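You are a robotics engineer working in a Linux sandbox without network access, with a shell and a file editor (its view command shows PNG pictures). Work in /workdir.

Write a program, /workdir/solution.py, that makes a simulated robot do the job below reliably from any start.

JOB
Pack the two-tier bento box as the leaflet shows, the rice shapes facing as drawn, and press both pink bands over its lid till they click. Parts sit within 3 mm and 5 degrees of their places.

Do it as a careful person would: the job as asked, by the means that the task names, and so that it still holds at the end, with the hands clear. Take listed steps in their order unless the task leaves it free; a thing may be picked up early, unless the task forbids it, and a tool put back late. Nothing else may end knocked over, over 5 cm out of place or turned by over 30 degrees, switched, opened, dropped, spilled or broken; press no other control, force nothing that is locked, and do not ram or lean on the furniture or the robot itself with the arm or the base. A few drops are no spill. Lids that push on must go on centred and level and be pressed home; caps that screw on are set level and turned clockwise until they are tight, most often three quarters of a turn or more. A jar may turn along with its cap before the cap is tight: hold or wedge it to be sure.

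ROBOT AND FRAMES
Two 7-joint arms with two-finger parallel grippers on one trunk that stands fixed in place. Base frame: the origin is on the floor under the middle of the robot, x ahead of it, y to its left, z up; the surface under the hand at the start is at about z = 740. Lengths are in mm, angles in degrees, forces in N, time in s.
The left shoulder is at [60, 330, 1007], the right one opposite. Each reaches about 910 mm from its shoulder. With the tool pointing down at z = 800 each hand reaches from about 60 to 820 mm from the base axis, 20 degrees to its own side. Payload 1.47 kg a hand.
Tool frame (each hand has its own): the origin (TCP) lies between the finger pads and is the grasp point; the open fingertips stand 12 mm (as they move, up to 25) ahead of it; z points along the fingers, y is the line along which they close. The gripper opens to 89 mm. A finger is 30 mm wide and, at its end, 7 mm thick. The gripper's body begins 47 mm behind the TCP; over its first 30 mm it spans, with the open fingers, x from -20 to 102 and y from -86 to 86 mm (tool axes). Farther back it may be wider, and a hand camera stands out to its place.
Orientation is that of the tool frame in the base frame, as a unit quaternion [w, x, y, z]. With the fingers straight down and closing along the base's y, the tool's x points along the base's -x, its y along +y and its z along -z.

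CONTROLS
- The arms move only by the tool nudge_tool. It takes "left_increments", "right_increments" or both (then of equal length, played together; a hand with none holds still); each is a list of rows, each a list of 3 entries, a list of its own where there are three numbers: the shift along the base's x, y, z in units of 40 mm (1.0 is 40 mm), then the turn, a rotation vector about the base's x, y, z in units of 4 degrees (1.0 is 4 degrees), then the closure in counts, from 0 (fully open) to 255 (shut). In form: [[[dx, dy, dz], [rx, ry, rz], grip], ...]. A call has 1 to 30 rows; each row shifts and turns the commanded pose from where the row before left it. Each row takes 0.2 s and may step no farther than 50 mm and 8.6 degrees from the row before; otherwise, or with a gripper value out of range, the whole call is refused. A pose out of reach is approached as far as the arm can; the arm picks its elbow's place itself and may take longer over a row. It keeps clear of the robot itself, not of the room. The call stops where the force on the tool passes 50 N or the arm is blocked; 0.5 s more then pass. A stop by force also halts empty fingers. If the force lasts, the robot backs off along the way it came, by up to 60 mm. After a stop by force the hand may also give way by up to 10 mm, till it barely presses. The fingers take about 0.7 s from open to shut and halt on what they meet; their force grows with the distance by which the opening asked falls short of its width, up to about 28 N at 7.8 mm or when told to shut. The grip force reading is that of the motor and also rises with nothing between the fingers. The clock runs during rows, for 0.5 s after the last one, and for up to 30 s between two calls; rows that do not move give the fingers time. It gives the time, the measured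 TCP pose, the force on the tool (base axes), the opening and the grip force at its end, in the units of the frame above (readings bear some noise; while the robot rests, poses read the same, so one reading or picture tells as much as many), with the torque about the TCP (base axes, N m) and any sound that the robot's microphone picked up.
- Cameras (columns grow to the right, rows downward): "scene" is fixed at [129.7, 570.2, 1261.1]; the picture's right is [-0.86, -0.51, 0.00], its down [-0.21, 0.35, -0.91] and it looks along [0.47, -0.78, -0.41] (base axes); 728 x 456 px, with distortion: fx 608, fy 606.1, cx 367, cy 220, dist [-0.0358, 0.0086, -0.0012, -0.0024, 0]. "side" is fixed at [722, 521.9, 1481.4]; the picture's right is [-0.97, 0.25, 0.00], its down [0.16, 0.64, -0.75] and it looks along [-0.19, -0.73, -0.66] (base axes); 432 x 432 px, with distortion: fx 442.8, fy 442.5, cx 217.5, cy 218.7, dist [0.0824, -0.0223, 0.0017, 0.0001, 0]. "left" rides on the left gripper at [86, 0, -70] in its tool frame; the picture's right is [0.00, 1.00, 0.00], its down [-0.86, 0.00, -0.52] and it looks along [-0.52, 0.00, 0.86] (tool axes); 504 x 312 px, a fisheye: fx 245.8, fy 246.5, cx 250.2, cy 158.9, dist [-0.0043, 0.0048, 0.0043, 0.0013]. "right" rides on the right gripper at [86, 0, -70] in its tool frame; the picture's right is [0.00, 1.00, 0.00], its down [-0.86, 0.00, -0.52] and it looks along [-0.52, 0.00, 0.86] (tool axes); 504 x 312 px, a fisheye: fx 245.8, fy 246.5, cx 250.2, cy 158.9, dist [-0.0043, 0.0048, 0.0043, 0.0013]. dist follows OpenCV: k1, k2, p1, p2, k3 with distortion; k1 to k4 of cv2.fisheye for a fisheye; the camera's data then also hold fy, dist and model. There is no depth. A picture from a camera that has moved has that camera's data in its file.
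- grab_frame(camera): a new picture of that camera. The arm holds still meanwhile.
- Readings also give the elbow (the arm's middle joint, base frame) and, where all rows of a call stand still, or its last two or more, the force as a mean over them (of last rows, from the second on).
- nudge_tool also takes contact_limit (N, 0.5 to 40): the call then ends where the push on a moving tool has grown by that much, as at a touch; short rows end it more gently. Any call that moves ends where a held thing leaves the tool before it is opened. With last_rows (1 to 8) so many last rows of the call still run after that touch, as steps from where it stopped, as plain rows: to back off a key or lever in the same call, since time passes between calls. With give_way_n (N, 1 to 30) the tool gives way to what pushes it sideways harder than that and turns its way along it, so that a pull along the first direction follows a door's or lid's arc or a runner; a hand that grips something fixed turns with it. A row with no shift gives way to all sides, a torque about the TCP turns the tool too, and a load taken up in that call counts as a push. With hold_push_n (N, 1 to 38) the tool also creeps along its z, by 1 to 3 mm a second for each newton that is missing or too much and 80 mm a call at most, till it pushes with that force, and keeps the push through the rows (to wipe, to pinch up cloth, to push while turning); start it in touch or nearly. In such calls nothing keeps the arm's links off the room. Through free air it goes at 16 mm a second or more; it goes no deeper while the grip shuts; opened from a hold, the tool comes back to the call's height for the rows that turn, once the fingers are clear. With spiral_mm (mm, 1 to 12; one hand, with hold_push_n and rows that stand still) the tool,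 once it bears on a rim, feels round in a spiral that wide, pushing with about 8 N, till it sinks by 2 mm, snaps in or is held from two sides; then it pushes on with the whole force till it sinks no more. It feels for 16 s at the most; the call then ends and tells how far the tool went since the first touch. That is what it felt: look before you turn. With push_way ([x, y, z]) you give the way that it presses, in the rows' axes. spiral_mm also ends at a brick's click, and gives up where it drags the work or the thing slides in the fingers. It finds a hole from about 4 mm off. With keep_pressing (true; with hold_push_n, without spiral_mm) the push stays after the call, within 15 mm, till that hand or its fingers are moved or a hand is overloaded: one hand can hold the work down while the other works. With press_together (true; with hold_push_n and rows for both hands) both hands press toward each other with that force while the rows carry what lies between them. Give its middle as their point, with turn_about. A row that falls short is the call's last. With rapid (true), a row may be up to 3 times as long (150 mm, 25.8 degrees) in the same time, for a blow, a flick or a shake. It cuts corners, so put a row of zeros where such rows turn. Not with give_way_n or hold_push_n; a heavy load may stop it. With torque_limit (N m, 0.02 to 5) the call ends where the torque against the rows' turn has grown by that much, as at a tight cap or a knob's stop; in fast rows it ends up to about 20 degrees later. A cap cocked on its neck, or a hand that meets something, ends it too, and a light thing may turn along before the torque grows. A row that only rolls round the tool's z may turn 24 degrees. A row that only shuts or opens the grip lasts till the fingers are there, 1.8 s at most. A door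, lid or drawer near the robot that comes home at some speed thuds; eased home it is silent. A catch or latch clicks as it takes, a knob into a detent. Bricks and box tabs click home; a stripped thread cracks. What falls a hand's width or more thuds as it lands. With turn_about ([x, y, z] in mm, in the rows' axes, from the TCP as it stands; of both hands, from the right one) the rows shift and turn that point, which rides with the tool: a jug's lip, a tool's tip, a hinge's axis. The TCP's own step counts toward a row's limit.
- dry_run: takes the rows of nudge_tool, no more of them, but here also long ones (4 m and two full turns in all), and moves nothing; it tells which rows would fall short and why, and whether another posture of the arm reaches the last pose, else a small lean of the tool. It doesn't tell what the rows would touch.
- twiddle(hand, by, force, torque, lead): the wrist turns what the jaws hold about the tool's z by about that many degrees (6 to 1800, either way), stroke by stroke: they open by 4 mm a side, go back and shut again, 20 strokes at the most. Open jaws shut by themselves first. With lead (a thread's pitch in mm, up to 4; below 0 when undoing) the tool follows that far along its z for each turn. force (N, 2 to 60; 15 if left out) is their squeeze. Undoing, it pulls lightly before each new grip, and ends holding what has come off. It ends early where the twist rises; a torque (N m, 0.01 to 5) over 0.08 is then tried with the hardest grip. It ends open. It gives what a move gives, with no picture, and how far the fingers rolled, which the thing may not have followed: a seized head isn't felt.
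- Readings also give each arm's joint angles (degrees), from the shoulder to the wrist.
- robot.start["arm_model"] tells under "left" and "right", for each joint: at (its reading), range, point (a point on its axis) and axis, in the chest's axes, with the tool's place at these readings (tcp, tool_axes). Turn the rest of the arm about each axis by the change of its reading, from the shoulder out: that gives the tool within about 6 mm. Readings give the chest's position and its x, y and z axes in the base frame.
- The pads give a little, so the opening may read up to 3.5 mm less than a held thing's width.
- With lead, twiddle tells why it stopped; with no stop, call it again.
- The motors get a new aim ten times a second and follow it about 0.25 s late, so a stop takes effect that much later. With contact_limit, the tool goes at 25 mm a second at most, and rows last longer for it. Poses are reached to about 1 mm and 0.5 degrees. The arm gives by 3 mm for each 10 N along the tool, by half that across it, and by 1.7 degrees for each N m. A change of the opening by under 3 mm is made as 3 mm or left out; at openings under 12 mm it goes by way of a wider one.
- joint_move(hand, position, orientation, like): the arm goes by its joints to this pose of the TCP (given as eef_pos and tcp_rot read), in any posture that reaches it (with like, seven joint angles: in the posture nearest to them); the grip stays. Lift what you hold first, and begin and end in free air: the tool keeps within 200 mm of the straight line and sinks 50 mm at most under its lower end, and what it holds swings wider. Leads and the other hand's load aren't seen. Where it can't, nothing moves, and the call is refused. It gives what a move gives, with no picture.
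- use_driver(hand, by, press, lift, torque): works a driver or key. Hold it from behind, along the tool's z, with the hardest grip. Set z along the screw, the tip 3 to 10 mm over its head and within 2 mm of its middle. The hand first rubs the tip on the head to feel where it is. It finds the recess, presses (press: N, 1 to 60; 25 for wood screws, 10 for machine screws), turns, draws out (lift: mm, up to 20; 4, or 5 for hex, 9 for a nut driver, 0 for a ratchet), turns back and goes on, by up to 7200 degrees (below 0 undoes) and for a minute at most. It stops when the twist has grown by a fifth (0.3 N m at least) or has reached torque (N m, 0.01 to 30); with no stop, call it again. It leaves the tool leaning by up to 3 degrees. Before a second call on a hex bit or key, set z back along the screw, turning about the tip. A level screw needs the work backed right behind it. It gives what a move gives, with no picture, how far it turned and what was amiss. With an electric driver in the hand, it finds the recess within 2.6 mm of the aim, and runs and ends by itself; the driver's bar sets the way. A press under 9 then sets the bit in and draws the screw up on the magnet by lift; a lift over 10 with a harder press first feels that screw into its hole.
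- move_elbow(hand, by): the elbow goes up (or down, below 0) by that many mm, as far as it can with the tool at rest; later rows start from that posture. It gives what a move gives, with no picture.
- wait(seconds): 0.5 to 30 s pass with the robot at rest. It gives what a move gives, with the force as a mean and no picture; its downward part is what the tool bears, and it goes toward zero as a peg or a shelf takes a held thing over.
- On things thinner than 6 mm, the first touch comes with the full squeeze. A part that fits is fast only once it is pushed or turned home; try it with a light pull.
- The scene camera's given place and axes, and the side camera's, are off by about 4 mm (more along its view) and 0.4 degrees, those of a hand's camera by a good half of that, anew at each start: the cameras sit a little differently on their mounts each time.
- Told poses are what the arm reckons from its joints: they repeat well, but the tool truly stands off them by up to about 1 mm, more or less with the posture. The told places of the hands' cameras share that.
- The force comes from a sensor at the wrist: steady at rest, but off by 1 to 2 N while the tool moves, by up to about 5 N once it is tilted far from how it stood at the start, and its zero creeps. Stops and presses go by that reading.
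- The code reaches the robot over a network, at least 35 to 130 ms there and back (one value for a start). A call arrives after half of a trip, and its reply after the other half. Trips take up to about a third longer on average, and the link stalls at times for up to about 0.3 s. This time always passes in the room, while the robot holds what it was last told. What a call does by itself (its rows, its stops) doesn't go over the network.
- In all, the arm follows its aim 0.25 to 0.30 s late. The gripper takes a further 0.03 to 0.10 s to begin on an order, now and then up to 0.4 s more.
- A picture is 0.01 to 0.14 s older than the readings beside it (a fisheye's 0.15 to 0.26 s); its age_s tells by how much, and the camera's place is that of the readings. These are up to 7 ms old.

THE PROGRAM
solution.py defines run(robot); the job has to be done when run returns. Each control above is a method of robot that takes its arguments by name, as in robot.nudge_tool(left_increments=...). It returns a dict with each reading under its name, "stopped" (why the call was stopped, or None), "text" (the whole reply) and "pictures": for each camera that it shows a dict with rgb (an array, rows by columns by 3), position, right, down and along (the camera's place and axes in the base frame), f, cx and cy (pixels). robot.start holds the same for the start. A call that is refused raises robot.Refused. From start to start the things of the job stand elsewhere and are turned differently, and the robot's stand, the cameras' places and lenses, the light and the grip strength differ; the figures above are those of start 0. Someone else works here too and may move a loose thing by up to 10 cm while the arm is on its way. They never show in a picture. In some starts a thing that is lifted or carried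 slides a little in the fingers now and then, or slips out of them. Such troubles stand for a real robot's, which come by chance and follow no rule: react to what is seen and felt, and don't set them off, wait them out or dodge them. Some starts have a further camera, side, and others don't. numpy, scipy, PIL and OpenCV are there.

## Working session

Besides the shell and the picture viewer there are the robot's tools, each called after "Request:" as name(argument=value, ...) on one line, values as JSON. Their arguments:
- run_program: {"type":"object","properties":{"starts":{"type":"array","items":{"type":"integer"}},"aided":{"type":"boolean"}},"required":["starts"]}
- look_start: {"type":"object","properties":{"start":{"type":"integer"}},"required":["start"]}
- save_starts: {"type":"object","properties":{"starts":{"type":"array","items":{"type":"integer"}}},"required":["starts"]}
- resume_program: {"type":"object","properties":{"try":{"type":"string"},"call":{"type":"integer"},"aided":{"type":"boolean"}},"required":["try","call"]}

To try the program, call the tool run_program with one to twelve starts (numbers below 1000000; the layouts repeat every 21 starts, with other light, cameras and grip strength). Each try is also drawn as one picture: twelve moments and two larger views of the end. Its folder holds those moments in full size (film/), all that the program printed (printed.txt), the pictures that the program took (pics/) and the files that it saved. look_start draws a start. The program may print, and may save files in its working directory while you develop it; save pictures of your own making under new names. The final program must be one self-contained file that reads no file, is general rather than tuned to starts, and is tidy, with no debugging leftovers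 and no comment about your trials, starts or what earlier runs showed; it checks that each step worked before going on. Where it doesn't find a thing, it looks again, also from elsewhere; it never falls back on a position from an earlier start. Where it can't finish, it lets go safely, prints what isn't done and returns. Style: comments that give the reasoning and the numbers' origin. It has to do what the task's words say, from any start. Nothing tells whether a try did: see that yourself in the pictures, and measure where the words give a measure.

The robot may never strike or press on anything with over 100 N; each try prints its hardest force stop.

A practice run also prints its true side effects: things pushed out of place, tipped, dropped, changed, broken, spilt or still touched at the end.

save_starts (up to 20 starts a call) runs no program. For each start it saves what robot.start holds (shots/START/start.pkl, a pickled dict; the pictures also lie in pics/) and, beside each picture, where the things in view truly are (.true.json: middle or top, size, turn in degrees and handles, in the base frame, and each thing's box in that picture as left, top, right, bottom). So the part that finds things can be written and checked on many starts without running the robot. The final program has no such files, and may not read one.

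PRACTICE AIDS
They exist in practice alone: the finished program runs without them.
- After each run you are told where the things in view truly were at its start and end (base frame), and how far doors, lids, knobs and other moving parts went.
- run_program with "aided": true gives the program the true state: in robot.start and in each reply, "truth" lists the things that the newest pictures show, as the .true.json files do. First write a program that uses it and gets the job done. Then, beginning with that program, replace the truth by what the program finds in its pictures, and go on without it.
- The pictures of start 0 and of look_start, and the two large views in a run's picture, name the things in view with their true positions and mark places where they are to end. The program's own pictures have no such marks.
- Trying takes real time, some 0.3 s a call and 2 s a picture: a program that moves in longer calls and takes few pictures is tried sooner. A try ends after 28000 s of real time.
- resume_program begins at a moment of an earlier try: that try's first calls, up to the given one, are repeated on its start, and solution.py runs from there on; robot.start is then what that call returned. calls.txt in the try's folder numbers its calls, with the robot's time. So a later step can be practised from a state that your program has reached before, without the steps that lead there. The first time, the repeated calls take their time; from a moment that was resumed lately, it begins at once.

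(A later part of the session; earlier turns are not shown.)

```bash
cd /workdir; cat src/e_arm.py
```

```text
# ----------------------------------------------------------------------------------------- arms
# Links and joint ranges as robot.start['arm_model'] gives them. The left arm counts every other
# joint the other way round. The ranges keep 10 degrees in hand for corrections. The wrist is
# never bent backward, since joint_move will not take a load through the straight wrist.

SHOULDER = {'left': np.array([60., 330, 1007]), 'right': np.array([60., -330, 1007])}
SENSE = {'left': np.array([-1., 1, -1, 1, -1, 1, -1]), 'right': np.ones(7)}
UPPER_ARM, FOREARM, WRIST = np.array([52.5, 0, 293]), np.array([-77.5, 0, 342.5]), np.array([-76, 0, 246.8])
LOWEST = np.array([-165, -106, -165, 7, -165, 3, -165])
HIGHEST = np.array([165, 108, 165, 171, 165, 168, 165])
HALF_TURN = np.diag([-1., -1, 1])
# Balls of these radii cover the forearm and, with these centres in the tool frame, the hand.
# Toward the wrist the forearm bulges outward, since it holds the wrist from that side.
RADII = np.array([80, 80, 80, 72, 68, 68, 70, 85, 70])
BULGES = (0, 0, 8, 16, 24, 24)
HAND_BALLS = np.array([(0, 0, -170), (30, 0, -90), (0, 0, -30)])
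# A resting hand is out of the other's way and clear of everything.
REST = {'left': shift(320, 380, 1000) @ turn(z=270) @ DOWN, 'right': shift(320, -300, 1000) @ turn(z=270) @ DOWN}


def round_z(angles):
    c, s, o = np.cos(angles), np.sin(angles), np.zeros_like(angles)
    return np.stack([c, -s, o, s, c, o, o, o, o + 1], -1).reshape(-1, 3, 3)


def round_y(angles):
    c, s, o = np.cos(angles), np.sin(angles), np.zeros_like(angles)
    return np.stack([c, o, s, o, o + 1, o, -s, o, c], -1).reshape(-1, 3, 3)


def forward(side, joints):
    """For rows of joint angles: the tool's poses, and the centres of balls that cover the arm."""
    q = np.radians(np.atleast_2d(joints) * SENSE[side]).T
    upper = round_z(q[0]) @ round_y(q[1]) @ round_z(q[2])
    fore = upper @ round_y(q[3])
    flange = fore @ round_z(q[4]) @ round_y(q[5])
    outward = -SENSE[side][0] * flange[:, :, 1]
    elbow = SHOULDER[side] + upper @ UPPER_ARM
    wrist = elbow + fore @ FOREARM
    tools = np.tile(np.eye(4), (len(wrist), 1, 1))
    tools[:, :3, :3], tools[:, :3, 3] = flange @ round_z(q[6]) @ HALF_TURN, wrist + flange @ WRIST
    balls = [elbow + (wrist - elbow) * k / 5 + bulge * outward for k, bulge in enumerate(BULGES)]
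    return tools, np.stack(balls + [tools[:, :3] @ (*centre, 1) for centre in HAND_BALLS], 1)


def postures(side, tool):
    """Joint angles that reach a pose, and how awkward each set is. With the last joint chosen,
    the wrist's place is known and the other six follow in closed form."""
    q7 = np.radians(np.tile(np.arange(-165, 165.1, 1.5), 2))
    flange = tool[:3, :3] @ HALF_TURN @ round_z(-q7)
    reach = tool[:3, 3] - flange @ WRIST - SHOULDER[side]
    a, b = np.linalg.norm(UPPER_ARM), np.linalg.norm(FOREARM)
    bend = ((reach ** 2).sum(1) - a * a - b * b) / (2 * a * b)
    q4 = np.arctan2(*UPPER_ARM[::2]) - np.arctan2(*FOREARM[::2]) + np.arccos(np.clip(bend, -1, 1))
    in_fore, in_flange = round_y(-q4) @ UPPER_ARM + FOREARM, np.einsum('nji,nj->ni', flange, reach)
    pitch = in_fore[:, 2] / np.hypot(in_flange[:, 0], in_flange[:, 2])
    q6 = np.arctan2(-in_flange[:, 0], in_flange[:, 2])
    q6 += np.repeat([1, -1], len(q7) // 2) * np.arccos(np.clip(pitch, -1, 1))
    rolled = flange @ round_y(-q6)
    across = np.einsum('nji,nj->ni', rolled, reach) * np.sign(in_fore[:, :1])
    q5 = np.arctan2(-across[:, 1], across[:, 0])
    upper = rolled @ round_z(-q5) @ round_y(-q4)
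    ahead = np.where((upper[:, :2, 2] * reach[:, :2]).sum(1) >= 0, 1, -1)
    q1, q3 = np.arctan2(*(ahead * upper[:, 1::-1, 2].T)), np.arctan2(ahead * upper[:, 2, 1], -ahead * upper[:, 2, 0])
    joints = np.degrees([q1, ahead * np.arccos(np.clip(upper[:, 2, 2], -1, 1)), q3, q4, q5, q6, q7]).T
    joints[:, 5] = wrap(joints[:, 5] - 45) + 45
    spare = np.minimum(joints - LOWEST, HIGHEST - joints).min(1)
    # Left to itself the arm carries its elbow high over the line from shoulder to wrist. A
    # nearly straight arm is soft and slow to follow.
    elbow = upper @ UPPER_ARM
    level = unit(np.cross(reach, UP))
    aside, over = np.abs((elbow * level).sum(1)), (elbow * unit(np.cross(level, reach))).sum(1)
    awkward = (aside + .5 * (298 - elbow[:, 2]) + 4 * np.maximum(20 - spare, 0) + 1500 * np.maximum(bend - .8, 0))
    good = (np.abs(bend) < .97) & (np.abs(pitch) < 1.0005) & (spare >= 0) & (over > .6 * aside)
    return joints[good] * SENSE[side], awkward[good] / 100


# Counts of the gripper and the openings that they give.
COUNTS = ((252, 0), (230, 7.9), (200, 18.7), (170, 30), (150, 36.7), (130, 43.9), (100, 54), (50, 72), (0, 88.8))
OPEN = 88.8
# Free travel keeps this far from everything.
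MARGIN = 14.0


class Hand:
    def __init__(self, side, robot, world):
        self.side, self.robot, self.world = side, robot, world
        self.other = None
        self.read(robot.start)
        # The pose and the grip that the arm was last told.
        self.aim, self.grip = self.tool, 0
        self.mount, self.white = MOUNT, np.ones(3)
        # The thing in the jaws, its pose in the tool frame, and the opening at which it was gripped.
        self.load = self.held = self.gripped = None
        # Whether it is held from within, and whether a catch was heard since it was gripped.
        self.spreads = self.clicked = False
        self.lens = robot.start['pictures'][side]
        # Postures to which joint_move found no way.
        self.refused = np.zeros((0, 7))
        self.settle()

    def read(self, reply):
        w, *xyz = reply[f'{self.side}_tcp_rot']
        self.tool = shift(*reply[f'{self.side}_eef_pos'])
        self.tool[:3, :3] = Rotation.from_quat([*xyz, w]).as_matrix()
        self.joints = np.array(reply[f'{self.side}_joint angles'], float)
        self.opening, self.squeeze = reply[f'{self.side}_grip_width'], reply[f'{self.side}_grasp_force']
        self.force = np.array(reply[f'{self.side}_wrist_force'], float)

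    def call(self, control, **arguments):
        try:
            reply = getattr(self.robot, control)(**arguments)
        except self.robot.Refused as refusal:
            raise Setback(f'{control} was refused: {refusal}') from refusal
        self.read(reply)
        self.other.read(reply)
        self.clicked |= any(sound in str(reply.get('heard')) for sound in ('snap', 'click'))
        if self.load:
            self.load.pose = self.tool @ self.held
            if 'left the tool' in (reply['stopped'] or ''):
                self.load.traces.insert(0, self.load.pose)
        return reply

    def nudge(self, way=np.zeros(3), spin=np.zeros(3), rows=1, **options):
        row = [(way / 40).tolist(), (spin / 4).tolist(), self.grip]
        return self.call('nudge_tool', **{f'{self.side}_increments': [row] * rows}, **options)

    def open(self, width):
        counts, widths = zip(*COUNTS)
        grip = round(np.interp(width, widths, counts)) if width else 255
        if grip != self.grip:
            self.grip = grip
            self.nudge()

    def move(self, goal, step=25.0, **options):
        """Goes straight to a pose in rows of so many mm. Returns why it stopped short, if it did.
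        Rows add up on the pose last told, so that is what they are reckoned from."""
        start, way, spin = self.aim, (goal - self.aim)[:3, 3], rotation_between(self.aim, goal)
        rows = int(max(np.linalg.norm(way) / step, np.linalg.norm(spin) / 5)) + 1
        self.aim = goal
        for done in range(0, rows, 30):
            stopped = self.nudge(way / rows, spin / rows, min(30, rows - done), **options)['stopped']
            if stopped:
                part = (self.tool - start)[:3, 3] @ way / max(way @ way, 1e-9)
                self.aim = about(start[:3, 3], turn(*spin * np.clip(part, 0, 1))) @ start
                self.aim = shift(*way * part) @ self.aim if 'commanded pose' in stopped else self.tool
                return stopped
        return None

    def go(self, goal, step=25.0, **options):
        """A straight move that has to arrive."""
        stopped = self.move(goal, step, **options)
        if stopped or distance(self.tool, goal) > 6:
            raise Setback(f'the {self.side} hand did not get there ({stopped})')

    def frame(self):
        """A picture is up to 0.26 s older than its readings, so the arm rests first."""
        self.call('wait', seconds=.5)
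        frame = self.robot.grab_frame(camera=self.side)['pictures'][self.side]
        return dict(frame, tool=self.tool, opening=self.opening)

    def look(self):
        return Picture(self.frame(), self.mount, self.white)

    def shut(self, width):
        """The gripper may begin half a second late."""
        self.open(width)
        self.call('wait', seconds=.5)

    def grasp(self, thing, jaws, held):
        self.shut(jaws.grip)
        # Spreading fingers feel nothing.
        spreads = self.spreads = jaws.grip > jaws.width
        for tighter in (.7, 1.4):
            if spreads or self.squeeze > 1.2:
                break
            # The gripper makes no change of under 3 mm. A ball that is held above its middle
            # would pop out of a tighter grip, so it is taken a little lower instead.
            self.open(jaws.grip + 4)
            if thing.kind in BALLS:
                self.go(backed_off(self.aim, -1))
            self.shut(jaws.grip - tighter * (thing.kind not in BALLS))
        if abs(self.opening - jaws.width) > min(4.5, jaws.width / 2) or (self.squeeze < .3 and not spreads):
            self.open(jaws.wide)
            raise Setback(f'the jaws missed the {thing.kind}')
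        # The pads centre the thing and turn it square to them; along them it stays where it stood.
        x, _, z = carry(inverse(self.tool), thing.middle) - carry(held, thing.shape.middle)
        self.load, self.held, thing.traces = thing, shift(x, 0, z) @ held, [thing.pose]
        self.gripped, self.clicked = self.opening, False

    def lost_load(self):
        """Without a hard part the jaws shut. Without food they close a little and stop squeezing.
        Spreading fingers tell nothing, so there the robot's own notice has to do."""
        if self.spreads:
            return len(self.load.traces) > 1
        closed_by = self.gripped - self.opening
        return closed_by > min(6, self.gripped / 2) or closed_by > .4 and self.squeeze < .5

    def release(self, width):
        """The gripper may leave out a change of under 3 mm, and would then keep its hold."""
        self.load = None
        self.shut(width)
        if abs(self.opening - self.gripped) < 1.2:
            self.shut(self.opening + 3.3)

    def press(self):
        """Presses down by about 3 N more with each step until something clicks, eases off again
        and returns whether it did. Under load the arm sags outward by a third of the way that it
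        is told down, so each step makes up for that and steers back over the spot."""
        start, spot, self.clicked = self.aim, self.tool[:2, 3], False
        inward = unit(SHOULDER[self.side][:2] - spot)
        for _ in range(20):
            way = np.r_[.8 * inward + .6 * (spot - self.tool[:2, 3]) + .1 * self.force[:2], -2.5]
            self.aim = shift(*way) @ self.aim
            self.nudge(way)
            # Catches take up to about 35 N.
            if self.clicked or self.force[2] > 41:
                break
        self.move(start, 5)
        return self.clicked

    def settle(self):
        """Notes where the arm stands, for the other one to keep clear of."""
        self.idle = forward(self.side, self.joints)[1][0]

    def park(self):
        if distance(self.tool, REST[self.side]) > 5:
            self.travel(REST[self.side])
            self.settle()

    def arm_gap(self, balls):
        """For each row of balls, how far the forearm stays from the room, and all from the other arm."""
        apart = np.linalg.norm(balls[:, :, None] - self.other.idle, axis=-1) - RADII - RADII[:, None] - 10
        return np.minimum((self.world.room_gap(balls) - RADII)[:, :6].min(1), apart.min((1, 2)))

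    def gap(self, tool, opening=None, ignore=None, limit=MARGIN):
        """How far the hand, with what it holds, stays from everything at a pose."""
        boxes = hand_boxes(round(self.opening if opening is None else opening, 1))
        gap = self.world.gap(tool, boxes, (ignore, self.load), limit)
        if self.load and ignore is not self.load:
            gap = min(gap, self.world.gap(tool @ self.held, self.load.shape.bounds, (self.load,), limit))
        return gap

    def shunned(self, joints):
        return (np.abs(joints[:, None] - self.refused).max(2) < 10).any(1)

    def posture(self, tool, like=None):
        """The best joint angles for a pose and their cost, or None. If angles to be like are
        given, that counts for more than ease."""
        joints, cost = postures(self.side, tool)
        if len(joints):
            change = np.abs(joints - (self.joints if like is None else like)).max(1)
            cost = cost + change / (300 if like is None else 15)
            gaps = self.arm_gap(forward(self.side, joints)[1])
            cost = np.where((gaps > 5) & ~self.shunned(joints), cost + np.maximum(30 - gaps, 0) / 15, np.inf)
            if cost.min() < np.inf:
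                return joints[cost.argmin()], cost.min()
        return None

    def is_near(self, tool):
        """Whether the arm gets to a pose in much the posture that it has, with room to spare."""
        joints, _ = postures(self.side, tool)
        alike = joints[np.abs(joints - self.joints).max(1) < 25]
        now = self.arm_gap(forward(self.side, self.joints)[1])[0]
        return len(alike) > 0 and np.median(self.arm_gap(forward(self.side, alike)[1])) > min(now - 3, 5)

    def waypoints(self, start, end):
        """Cuts a move of the joints into pieces so short that the arm can take no other way. With
        a load, joint_move refuses a piece that tips it by more than about 60 degrees."""
        ups = forward(self.side, np.linspace(start, end, 9))[0][:, 2, :3]
        tipping = sum(map(angle_between, ups, ups[1:])) if self.load else 0
        pieces = int(max(*np.abs(end - start) / (45, 45, 45, 45, 60, 60, 150), tipping / 35)) + 1
        return np.linspace(start, end, pieces + 1)[1:]

    def way_is_clear(self, start, end, margin, slack):
        """Checks a straight way between two postures. slack: (place, gap) pairs of the journey's
        ends, which may lie closer to things than the margin."""
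        if self.shunned(self.waypoints(start, end)).any():
            return False
        rough = forward(self.side, np.linspace(start, end, 9))[0]
        swept = np.abs(np.diff(rough[:, :3] @ (110, 80, 0, 1), axis=0)).sum() + np.abs(end - start).max()
        tools, balls = forward(self.side, np.linspace(start, end, int(swept / 16) + 3))
        # An arm that starts too near to something may leave, but not come nearer.
        gaps = self.arm_gap(balls)
        if gaps.min() < min(gaps[0] - 3, 0):
            return False
        for tool in tools:
            need = min([margin] + [gap - 1.5 + .15 * np.linalg.norm(tool[:2, 3] - place) for place, gap in slack])
            if self.gap(tool) < need - .01:
                return False
        return True

    def detours(self, start, end):
        """Postures to both sides of the straight way between two, at their height and a little over it."""
        between = np.linspace(start, end, 4)
        tools, found = forward(self.side, between)[0], []
        line = np.linspace(tools[0, :3, 3], tools[-1, :3, 3], 4)
        line[:, 2], across = line[:, 2].max(), unit(np.cross(line[-1] - line[0], UP))
        ways = (0, 20), (0, 70), (-100, 5), (100, 5), (-190, 15), (190, 15)
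        for i, (aside, up) in itertools.product(range(4), ways):
            via = shift(*line[i] + aside * across + up * UP - tools[i, :3, 3]) @ tools[i]
            found.append(self.gap(via) >= MARGIN and self.posture(via, between[i]))
        return [posture[0] for posture in found if posture]

    def route(self, goal, like=None, margin=MARGIN):
        """Postures that lead to a pose, or None. joint_move heeds no obstacle, so each leg is checked
        here; legs are only checked once they are part of the shortest way that is left."""
        last = self.posture(goal, like)
        if last is None:
            return None
        nodes = [self.joints, last[0]]
        for tool, joints in ((self.tool, self.joints), (goal, last[0])):
            # Ways out: up, back, off the wall, and to the open air where the wrist can turn over.
            level, aloft = turn(z=yaw_of(tool @ DOWN)) @ DOWN, np.array([450, SHOULDER[self.side][1] * .4, 1020])
            ways = (0, 0, 60), -90 * tool[:3, 2], (-30, 30, 150), (0, 90, 70), aloft - tool[:3, 3]
            vias = [shift(*way) @ tool for way in ways]
            vias += [shift(*tool[:2, 3] * .85, 1000) @ level, shift(*aloft) @ level]
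            nodes += [found[0] for found in (self.posture(via, joints) for via in vias) if found]
        if self.load:
            nodes += self.detours(*nodes[:2])
        nodes = np.array(nodes)
        slack = [(tool[:2, 3], self.gap(tool)) for tool in (self.tool, goal)]
        cost = (np.abs(nodes[:, None] - nodes) * (1, 1, 1, 1, .6, .6, .4)).max(2) + 15
        if self.load:
            # What falls from high up turns over or rolls far, so a load goes round things rather than over.
            heights = forward(self.side, nodes)[0][:, 2, 3]
            cost += 3 * np.maximum(heights - heights[:2].max() - 15, 0)
        clear = set()
        while True:
            before = dijkstra(cost, indices=0, return_predecessors=True)[1]
            if before[1] < 0:
                return None
            path = [1]
            while path[0]:
                path.insert(0, before[path[0]])
            for leg in zip(path, path[1:]):
                if leg not in clear and not self.way_is_clear(*nodes[list(leg)], margin, slack):
                    cost[leg] = np.inf
                    break
                clear.add(leg)
            else:
                return list(nodes[path])

    def travel(self, goal, then=None):
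        """Goes to a pose by the joints, and by another way if joint_move refuses one. It arrives
        in a posture that also suits the pose to which it will then move straight."""
        found = None if then is None else self.posture(then)
        like = found and found[0]
        for _ in range(4):
            path = self.route(goal, like) or self.route(goal, like, MARGIN / 3)
            if not path:
                break
            if all(self.swing(joints, goal if np.array_equal(joints, path[-1]) else forward(self.side, joints)[0][0])
                   for leg in zip(path, path[1:]) for joints in self.waypoints(*leg)):
                return
        raise Setback(f'the {self.side} arm has no free way')

    def swing(self, joints, tool):
        """Returns whether joint_move took the order."""
        x, y, z, w = Rotation.from_matrix(tool[:3, :3]).as_quat().tolist()
        try:
            stopped = self.call('joint_move', hand=self.side, position=tool[:3, 3].tolist(),
                                orientation=[w, x, y, z], like=joints.tolist())['stopped']
        except Setback:
            self.refused = np.vstack([self.refused, joints])
            return False
        self.aim = self.tool if stopped else tool
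        if stopped:
            raise Setback(f'the {self.side} arm stopped on its way ({stopped})')
        return True
```

```bash
cd /workdir; cat src/f_grasps.py src/z_dev.py
```

```text
# --------------------------------------------------------------------------------------- grasps

# Openings: on the way in, where the pads touch, as asked for to hold, and to let go. Hard parts
# get the full grip. Food gives by 1 to 2 N a millimetre and dents from 7 N on, so it is squeezed
# by 2 to 3 mm.
Jaws = namedtuple('Jaws', 'wide width grip loose')
# pose: the tool in the thing's frame. packs: whether the thing can be put in its place with it.
Grasp = namedtuple('Grasp', 'pose jaws cost packs')
# The hand stands this far off before it takes a thing and after it has let go.
HOVER = 55.0


def grasps(tip, ways, jaws, leans, packs=True, eases=((0, 0),), cost=0.0):
    """Grasps with the fingertips at a point of the thing. Way 0 closes along its y. The hand may
    lean about the closing line, a lean over 0 raising the camera. An ease moves the tips aside
    and up."""
    return [Grasp(shift(*tip) @ turn(z=way) @ shift(z=up) @ turn(y=lean) @ DOWN @ shift(aside, 0, -tip_ahead(jaws.width)),
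                  jaws, cost + (lean / 30) ** 2 + abs(aside) / 7 + up / 4, packs)
            for way in ways for lean in leans for aside, up in eases]


def fetching(tip, ways, jaws, ups=(0, 4, 8), cost=0.0):
    """Grasps for getting a thing out of a tight or far place, onto the open table."""
    return grasps(tip, ways, jaws, (0, -15, 15, -24, 24, -33, 33, -45, 45, 57), False,
                  list(itertools.product((0, -6, 6), ups)), cost)


def laid(side, lying):
    """Grasps that were given for a thing on its side, in the thing's own frame."""
    return [grasp._replace(pose=inverse(side) @ grasp.pose, packs=False) for grasp in lying]


def round_grasps(kind, level, jaws, ups):
    """Fetching grasps for a round part: as it stands, with the tips at a level, and as it lies,
    with the tips 6 mm under its axis."""
    side, = SHAPES[kind].sides
    lying = fetching(carry(side, (level + 4) * UP) - 6 * UP, (90, 270), jaws, (0, 2), cost=1)
    return fetching(level * UP, (0,), jaws, ups) + laid(side, lying)


def rice_grasps(kind):
    """A rice shape is packed with the pads at its front and back. Its sides are nowhere so
    slanted that the pads would slip, so it can be fetched any way round."""
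    shape, result = SHAPES[kind], []
    for way in range(0, shape.repeat, 15):
        points = carry(turn(z=-way), shape.corners)
        low, high = points[:, 1].min(), points[:, 1].max()
        # Along the pads, the contacts are where the two outermost parts face each other.
        ends = [points[np.abs(points[:, 1] - end) < .3, 0].mean() for end in (low, high)]
        tip = carry(turn(z=way), np.array([np.mean(ends), (low + high) / 2, 10]))
        jaws = Jaws(*high - low + np.array([13, 0, -2.2, 6.4]))
        result += fetching(tip, (way,), jaws, cost=abs(ends[0] - ends[1]) / 15)
        if way == 0:
            result += grasps(tip, (0, 180), jaws, (0, -15, 15))
    return result


def upturned(kind, standing):
    """A part's fetching grasps, for when it is upside down."""
    return laid(SHAPES[kind].upside_down, [grasp for grasp in standing if not grasp.packs])


def wall_grasps(rim):
    """The box or the tier is pinched by the middle of a wall, 15 mm deep."""
    jaws, leans = Jaws(22, 4, 0, 14), (0, -15, 15, -25, 25)
    return (grasps((0, 46, rim - 15), (0, 180), jaws, leans)
            + grasps((85, 0, rim - 15), (90, 270), jaws, leans, cost=.5))


def flat_grasps(level, way, jaws, leans):
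    """Grasps of a divider that lies flat, with the fingers' lower corners so far from its foot."""
    corners = [carry(turn(z=way) @ turn(y=lean), np.array([15.5, 0, 0])) for lean in leans]
    return [grasp for lean, corner in zip(leans, corners)
            for grasp in laid(FLAT, grasps((level, 0, -2) - corner, (way,), jaws, (lean,)))]


def ball_grasps(chord, width):
    """Only when a ball is held above its middle do the fingers fit into the tier."""
    return (grasps((0, 0, 16.5), (0,), Jaws(38, width - 2, chord, chord + 3.2), (0,))
            + fetching((0, 0, 8), (0,), Jaws(38, width, width - 2.5, 34), (0, 2)))


GRASPS = {
    'box': wall_grasps(45),
    'tier': wall_grasps(51),
    'lid': grasps((0, 0, 25), (90,), Jaws(66, 48, 0, 58), (0, -15, 15, -25, 25, -35, 35))
    + grasps((0, 0, 25), (0,), Jaws(32, 14, 0, 24), (0, -15, 15, -25, 25)),
    # The tips must not stand out under the band's 8 mm bar, or they would land on the lid.
    'band': grasps((0, 0, 95), (90,), Jaws(40, 22, 0, 28), (0,))
    + fetching((0, 0, 90), (90,), Jaws(40, 22, 0, 32), (0,))
    + [grasp for y in (-51, 51)
       for grasp in laid(FLAT, grasps((66, y, 3), (0, 180), Jaws(24, 4, 0, 16), (0, 20, 35, 45, 55)))],
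    # A divider that lies flat is taken by its ends, with the fingers' corners down on the table,
    # and stood up by leaning the hand over. Taken by its long edges, it can only be laid elsewhere.
    'divider': grasps((0, 0, 22), (90,), Jaws(17, 4, 0, 12), (0, -15, 15, -25, 25, -45, 45), eases=((0, 0), (0, 3)))
    + flat_grasps(25, 0, Jaws(OPEN, 87, 0, OPEN), (52, 56))
    + flat_grasps(16.5, 90, Jaws(45, 33, 0, 42), (0, 20, 45)),
    'heart': rice_grasps('heart'),
    'triangle': rice_grasps('triangle'),
    # There is no room for fingers beside a cup in the tier, so it is packed from within: the
    # leaning fingers dip one corner in and spread.
    'cup': grasps((0, 0, 14), (0,), Jaws(14, 21.5, 24, 14), (36, 49), eases=((15, 0),), cost=-3)
    + round_grasps('cup', 11, Jaws(52, 39, 37.5, 47), (0, 3)),
    'roll': grasps((0, 0, 19.5), (0,), Jaws(47, 35.3, 33, 37.5), (0,))
    + round_grasps('roll', 11, Jaws(47, 35.3, 33, 42), (0, 4, 8)),
    'pot': grasps((0, 0, 21), (0,), Jaws(42, 29.4, 27.5, 32), (0,))
    + round_grasps('pot', 16, Jaws(42, 29.4, 27.5, 36), (0, 4)),
    'fish cake': grasps((0, 0, 13), (0,), Jaws(46, 33.8, 31, 36), (0,))
    + round_grasps('fish cake', 8, Jaws(46, 33.8, 31, 41), (0, 3, 6)),
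    'tomato': ball_grasps(21, 25.8),
    'meatball': ball_grasps(21.6, 26.4),
}
GRASPS.update({kind: GRASPS[kind] + upturned(kind, GRASPS[kind]) for kind in SLICES})
GRASPS['cup'] += upturned('cup', fetching(11.5 * UP, (0,), Jaws(52, 34.5, 32.5, 46), (0,)))
GRASPS['pot'] += upturned('pot', fetching(18 * UP, (0,), Jaws(42, 26, 22.5, 36), (0, 4)))

# What the leaflet shows, in its order. Places are in the holder's frame: x along it to the
# right, y to the back. The tier's compartments are too narrow for the fingers' outer bosses, so
# some food is let go from a small drop, or tilted with its inner edge down and the hand leaning
# away from the wall. A tilted part slides inward as it rights itself, so it is let go farther out.
Step = namedtuple('Step', 'kind holder place drop tilt outward', defaults=(1.0, 0, 0))
STEPS = [
    Step('divider', 'box', (-28.3, 0, 4), 0), Step('divider', 'box', (28.3, 0, 4), 0),
    Step('heart', 'box', (-57, 0, 4)), Step('triangle', 'box', (0, 0, 4)), Step('heart', 'box', (57, 0, 4)),
    Step('tier', 'box', (0, 0, 39), 0),
    Step('divider', 'tier', (-28.3, 0, 10), 0), Step('divider', 'tier', (28.3, 0, 10), 0),
    Step('cup', 'tier', (-57, 21.5, 10), outward=.5), Step('cup', 'tier', (-57, -21.5, 10), outward=.5),
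    Step('meatball', 'tier', (-56.7, 21.5, 11.5), 3.5), Step('tomato', 'tier', (-56.7, -21.5, 11.5), 3.5),
    Step('roll', 'tier', (0, 21.5, 10), 7.5), Step('roll', 'tier', (0, -21.5, 10), 7.5),
    Step('fish cake', 'tier', (57, -21, 10), 1, 20, 2), Step('pot', 'tier', (57, 21, 10), 3.5, 13, .8),
    Step('lid', 'tier', (0, 0, 45), 0),
    Step('band', 'lid', (-55.3, 0, -74), 0), Step('band', 'lid', (55.3, 0, -74), 0),
]
# Points on top of the hard parts at which the fingertips feel whether they are down.
FEEL = {'divider': [(0, -18, 33), (0, 18, 33)], 'tier': [(-72, -46, 51), (72, 46, 51)],
        'lid': [(-68, -32, 15), (68, 32, 15)], 'band': [(0, 0, 100)]}


def releases(step):
    """The poses, in the holder's frame, at which a step's part may be let go."""
    x, y, z = step.place
    shape = SHAPES[step.kind]
    inner_edge = (x, y - np.sign(y) * shape.radius, z)
    pose = about(inner_edge, turn(x=np.sign(y) * step.tilt)) @ shift(x, y, z)
    pose = shift(0, np.sign(y) * step.outward, step.drop) @ pose
    return [pose @ turn(z=yaw) for yaw in range(0, 360, shape.repeat or (180 if step.tilt else 90))]


def backed_off(tool, by):
    """The tool drawn back as steeply as it can without its pads touching what is between them."""
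    return shift(*by * unit(UP - tool[:3, 1] * tool[2, 1])) @ tool


def difficulty(hand, tool, opening, closed, thing, tight):
    """What speaks against a hand coming in to a pose and closing there. The boxes round the hand are a little
    generous, so a gap of just under nothing may do, but under the tight one it costs much."""
    # A hand leaning by over 63 degrees has its wrist down among the parts.
    if tool[2, 2] > -.45:
        return np.inf
    gap = 8.0
    for by, width in (0, opening), (0, closed), (12, opening), (30, opening), (HOVER, opening):
        gap = min(gap, hand.gap(backed_off(tool, by), width, thing, gap))
        if gap < -.7:
            return np.inf
    hemmed = all(any(hand.gap(shift(*by * way) @ backed_off(tool, HOVER), opening, thing, 8) < 8 for by in (35, 70))
                 for way in (UP, -tool[:3, 2]))
    low = hand.posture(tool)
    high = low and hand.posture(backed_off(tool, HOVER), low[0])
    cost = (8 - gap) / 4 + 3 * max(tight - gap, 0) + 3 * hemmed + tilt_of(tool @ DOWN) / 40
    return low[1] + cost if high else np.inf


class Carry:
    """How a hand takes a thing and where it lets it go. held: the thing in the tool's frame.
    choice: which of the goals it goes to. goal: the thing's pose on release, which may differ from
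    that by a symmetry. If it is packed: the step, and release, the goal in the holder's frame."""

    def __init__(self, hand, thing, jaws, held=None, choice=None, goal=None):
        self.hand, self.thing, self.jaws, self.held, self.choice, self.goal = hand, thing, jaws, held, choice, goal
        self.step = self.release = None
        # Where the thing came from, and how often it was offered to its place.
        self.origin, self.offers = None, 0


def plan_carry(hands, thing, goals, packing):
    """The easiest Carry to one of the goals, or None. hands and goals come with a cost each. A
    grip that has failed on the thing before costs more. For what has fallen into a tight place,
    the jaws may come in with only 2.5 mm to spare on each side."""
    best, lowest = None, np.inf
    usable = [grasp for grasp in GRASPS[thing.kind] if grasp.packs == packing or not (packing or thing.kind in FOOD)]
    usable += [grasp._replace(jaws=grasp.jaws._replace(wide=grasp.jaws.width + 5), cost=grasp.cost + 4)
               for grasp in usable if thing.fallen and grasp.jaws.wide > grasp.jaws.width]
    for grasp, (hand, cost) in itertools.product(sorted(usable, key=lambda grasp: grasp.cost), hands):
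        cost += grasp.cost
        if cost + 1 > lowest:
            continue
        helds = [inverse(symmetry @ grasp.pose) for symmetry in thing.shape.symmetries]
        takes = [difficulty(hand, thing.pose @ inverse(held), *grasp.jaws[:2], thing, 2)
                 + 2 * sum(tried.hand is hand and np.allclose(tried.held, held) for tried in thing.tried)
                 for held in helds]
        cost, held, widest = cost + min(takes), helds[np.argmin(takes)], max(grasp.jaws.grip, grasp.jaws.loose)
        for choice, (goal, extra) in enumerate(goals):
            if cost + extra < lowest:
                tool = goal @ grasp.pose
                total = cost + extra + difficulty(hand, tool, widest, grasp.jaws.width, thing, 0 if packing else 2)
                if total < lowest:
                    best, lowest = Carry(hand, thing, grasp.jaws, held, choice, tool @ held), total
    return best


# ---- dev hooks
import time as _t, traceback as _tb, pickle as _pk
_K={'bento box':'box','bento lid':'lid','cherry tomato':'tomato','green divider':'divider','heart onigiri':'heart','meatball':'meatball','omelette roll':'roll','orange food cup':'cup','triangle onigiri':'triangle','upper bento tier':'tier','fish cake':'fish cake'}
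def _kind(n): return _K.get(n) or ('band' if 'band' in n else 'pot' if 'pot' in n or 'sauce' in n else n)
_S={'t':0,'truth':[],'n':0,'calls':0}
_L=open('log.txt','w')
def _log(*a): print(f"{_S['t']:.0f}s c{_S['calls']} p{_S['n']}",*a,file=_L,flush=True)
def _f(p): return f"{p[0,3]:.1f},{p[1,3]:.1f},{p[2,3]:.1f} y{yaw_of(p):.1f} t{tilt_of(p):.1f}"
def _tru(th):
    c=[t for t in _S['truth'] or [] if _kind(t['name'])==th.kind]
    if not c: return None
    m=th.middle if th.kind!='triangle' else carry(th.pose,np.array([0,4.1,13]))
    t=min(c,key=lambda t:np.linalg.norm(t['centre']-m)); return t
def _ts(th):
    t=_tru(th)
    if not t: return ''
    e=th.middle-t['centre']
    return f"| true {t['centre']} y{t['yaw']} t{t['tilt']} err {e.round(1)}"+(f" dy{wrap(yaw_of(th.pose)-t['yaw'],th.shape.repeat):.1f}" if th.shape.repeat else '')
class _R:
    def __init__(s,r): s.r=r;s.start=r.start;s.Refused=r.Refused
    def __getattr__(s,n):
        def g(**k):
            r=getattr(s.r,n)(**k);_S['calls']+=1;_S['t']=r.get('time_s',_S['t'])
            if n=='grab_frame': _S['n']+=1;_S['truth']=r.get('truth')
            if r.get('stopped') or r.get('heard'): _log('   ..',n,(r.get('stopped') or '').replace('; the commanded pose now lies on the row\'s line, as far along as the tool got','').replace('the force on the tool changed by as much as was asked','touch'),r.get('heard') or '',[ (r[h+'_eef_pos'],r[h+'_wrist_force']) for h in('left','right') if h+'_increments' in k or k.get('hand')==h])
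            return r
        return g
def _wrap(cls,name,pre=None,post=None):
    o=getattr(cls,name)
    def w(*a,**k):
        if pre: pre(*a,**k)
        r=o(*a,**k)
        if post: post(r,*a,**k)
        return r
    setattr(cls,name,w)
_fit=fit
def fit(*a,**k):
    r=_fit(*a,**k);_S['fit']=r;return r
def _m(): r=_S['fit'];return f"m{r.merit:.2f} e{r.edges:.2f} w{r.weakest:.2f}"
_fr=[]
def _frame(r,h): _fr.append({k:v for k,v in r.items() if k!='rgb'}|{'side':h.side,'joints':h.joints,'left':h.world.left,'n':_S['n'],'truth':_S['truth'],'mount':h.mount,'white':h.white,'things':[(t.kind,t.pose) for t in h.world.things],'wall':h.world.wall})
_wrap(Hand,'frame',post=_frame)
_wrap(World,'explain',post=lambda r,*a:_S.__setitem__('ex',r))
_wrap(Job,'survey',post=lambda r,j:_log('survey wall',j.world.wall,'leaf',j.world.things[0].pose[:2,3],' '.join(f"{t.kind}:{t.score:.2f}" for t in j.world.things[1:])))
_wrap(Job,'pack',pre=lambda j,s:_log('==',s.kind,s.place))
_wrap(Job,'locate',post=lambda r,j,t:_log(' locate',t.kind,_f(t.pose),f"m{_S['ex'].merit:.2f}",_ts(t)))
_wrap(Job,'set_aside',pre=lambda j,t,*a:_log(' ASIDE',t.kind))
_wrap(Job,'make_room',pre=lambda j,t,*a:_log(' ROOM',t.kind))
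_wrap(Job,'take',pre=lambda j,c:_log(' take',c.hand.side,_f(c.thing.pose@inverse(c.held)@DOWN),np.array(c.jaws)))
_wrap(Hand,'grasp',pre=lambda h,t,*a:_log('  hover',_f(t.pose),_m(),_ts(t)),post=lambda r,h,*a:_log('  grip',h.opening,h.squeeze,h.force))
_wrap(Job,'check_load',pre=lambda j:j.hand.load and _S.get('ln')!=_S['n'] and (_S.__setitem__('ln',_S['n']) or _log('  load',j.hand.opening,j.hand.squeeze,_ts(j.hand.load) if j.plan.release is not None else '')))
def _press(h,o=Hand.press):
    n=h.nudge;t=[];p=h.tool[:3,3].copy()
    def w(*a,**k): r=n(*a,**k);t.append(f"{h.tool[:3,3]-p}{h.force.round()}");return r
    h.nudge=w;r=o(h);del h.nudge;_log('  PRESS',r,*t[1::2][-6:],t[-2]);return r
Hand.press=_press
_wrap(Hand,'shut',post=lambda r,h,w:h.squeeze<1.2 and w!=24 and _log('  weak',w,h.opening,h.squeeze))
_wrap(Job,'measure_stack',post=lambda r,j,h,p:_log('  stack','' if r else 'MOVED',_f(h.pose),_m(),_ts(h)))
_wrap(Job,'let_go',pre=lambda j,*a:_log('  release',_f(j.hand.tool@j.hand.held),j.hand.force,j.hand.squeeze))
def _err(r,j,s,h,t):
    a,b=_tru(h),_tru(t);x=''
    if a and b: x=f"true {(turn(z=-yaw_of(h.pose))[:3,:3]@(np.array(b['centre'])-a['centre']-(t.kind=='triangle')*4.1*turn(z=b['yaw'])[:3,1]))[:2]-s.place[:2]} y{b['yaw']-a['yaw']} t{b['tilt']} z{b['foot_top_z'][0]}"
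    _log('  RESULT',t.kind,r,_f(inverse(h.pose@shift(*s.place))@t.pose),_m() if t.kind not in BALLS else f"mo{_S['mo'][-1]:.2f}",x)
_wrap(Job,'inspect',post=lambda r,j,s,h:_err(r,j,s,h,j.done[s]))
_wrap(Job,'press_home',post=lambda r,j,t:_log(' FEEL',t.kind,r,_ts(t)))
_wrap(Job,'is_reversed',post=lambda r,j,t,w:_log(' REVERSED',t.kind,r,np.round(_S.pop('face',[]),3).tolist(),_ts(t)))
_mo=mottle
def mottle(*a): r=_mo(*a);_S['mo']=[r];return r
def _rec(f):
    def g(*a): r=f(*a);_S.setdefault('face',[]).append(r);return r
    return g
rings,roughness=_rec(rings),_rec(roughness)
_wrap(Job,'drag',pre=lambda j,t,g:_log(' DRAG',t.kind))
_o=Setback.__init__
def _sb(s,*a): _o(s,*a);_log(' SETBACK',a[0][:60],_m() if 'fit' in _S else '')
Setback.__init__=_sb
np.set_printoptions(precision=1,suppress=True,linewidth=200)
_run=run
DRILL=None
def _drop(j,lean,h):
    H=j.hand;t=H.load;x,y,_=j.world.clear_places(t,(450,-200),np.eye(4))[0]
    j.plan.step=None
    for yaw in range(0,360,45):
        g=shift(x,y,TABLE+h)@turn(z=yaw)@turn(*lean)@inverse(H.held)
        if H.route(g): H.travel(g);break
    t.traces.insert(0,t.pose);w=j.plan.jaws;H.open(w.wide);H.shut(w.grip);_log(' FORCED',t.kind)
    try: j.recover()
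    except Setback: pass
def _drill(robot):
    j=Job(robot);j.persist(j.survey);j.persist(j.bring_box);box=j.stack[0];rng=np.random.default_rng(int(abs(j.hands[0].mount[0,3])*1e3))
    for what in DRILL:
        kind=what.rstrip('!');s=next(s for s in STEPS if s.kind==kind);s=s._replace(holder='box',place=(*s.place[:2],s.place[2]+{'box':0,'tier':39,'lid':84}[s.holder]));_log('==',what)
        try:
            if what[-1]=='!':
                t=j.world.of(kind)[0];t.fallen=True;j.is_reversed=lambda *a:j.__dict__.pop('is_reversed') and True
            else:
                j.persist(j.fetch,s,box);_drop(j,(0,25) if kind in('divider','band') else 50*unit(rng.normal(size=2)),25 if kind=='divider' else 60)
            def get():
                if j.hand.load and not j.plan.step: j.put_down(j.plan.goal)
                if not j.hand.load: j.fetch(s,box)
            j.persist(get);t=j.plan.thing;j.persist(lambda:j.hand.load and j.put_down(j.plan.origin));t.fallen=False;t.passed_over=9
            j.picture_of(t.middle,200);_log(' DRILL',kind,_ts(t))
        except Setback: _log(' DRILL FAILED',kind)
    j.persist(j.finish)
def run(robot):
    t0=_t.time()
    import threading,os,sys
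    def bark():
        _log('WATCHDOG',''.join(_tb.format_stack(sys._current_frames()[me]))[-1500:]);_pk.dump(_fr,open('frames.pkl','wb'));os._exit(1)
    me=threading.get_ident();dog=threading.Timer(4200,bark);dog.daemon=True;dog.start()
    try: (_drill if DRILL else _run)(_R(robot))
    except Exception: _log(_tb.format_exc()[-900:]);print('CRASH',_tb.format_exc()[-100:])
    dog.cancel();_pk.dump(_fr,open('frames.pkl','wb'))
    print(f"end {_S['t']:.0f}s calls {_S['calls']} pics {_S['n']} real {_t.time()-t0:.0f}")
```

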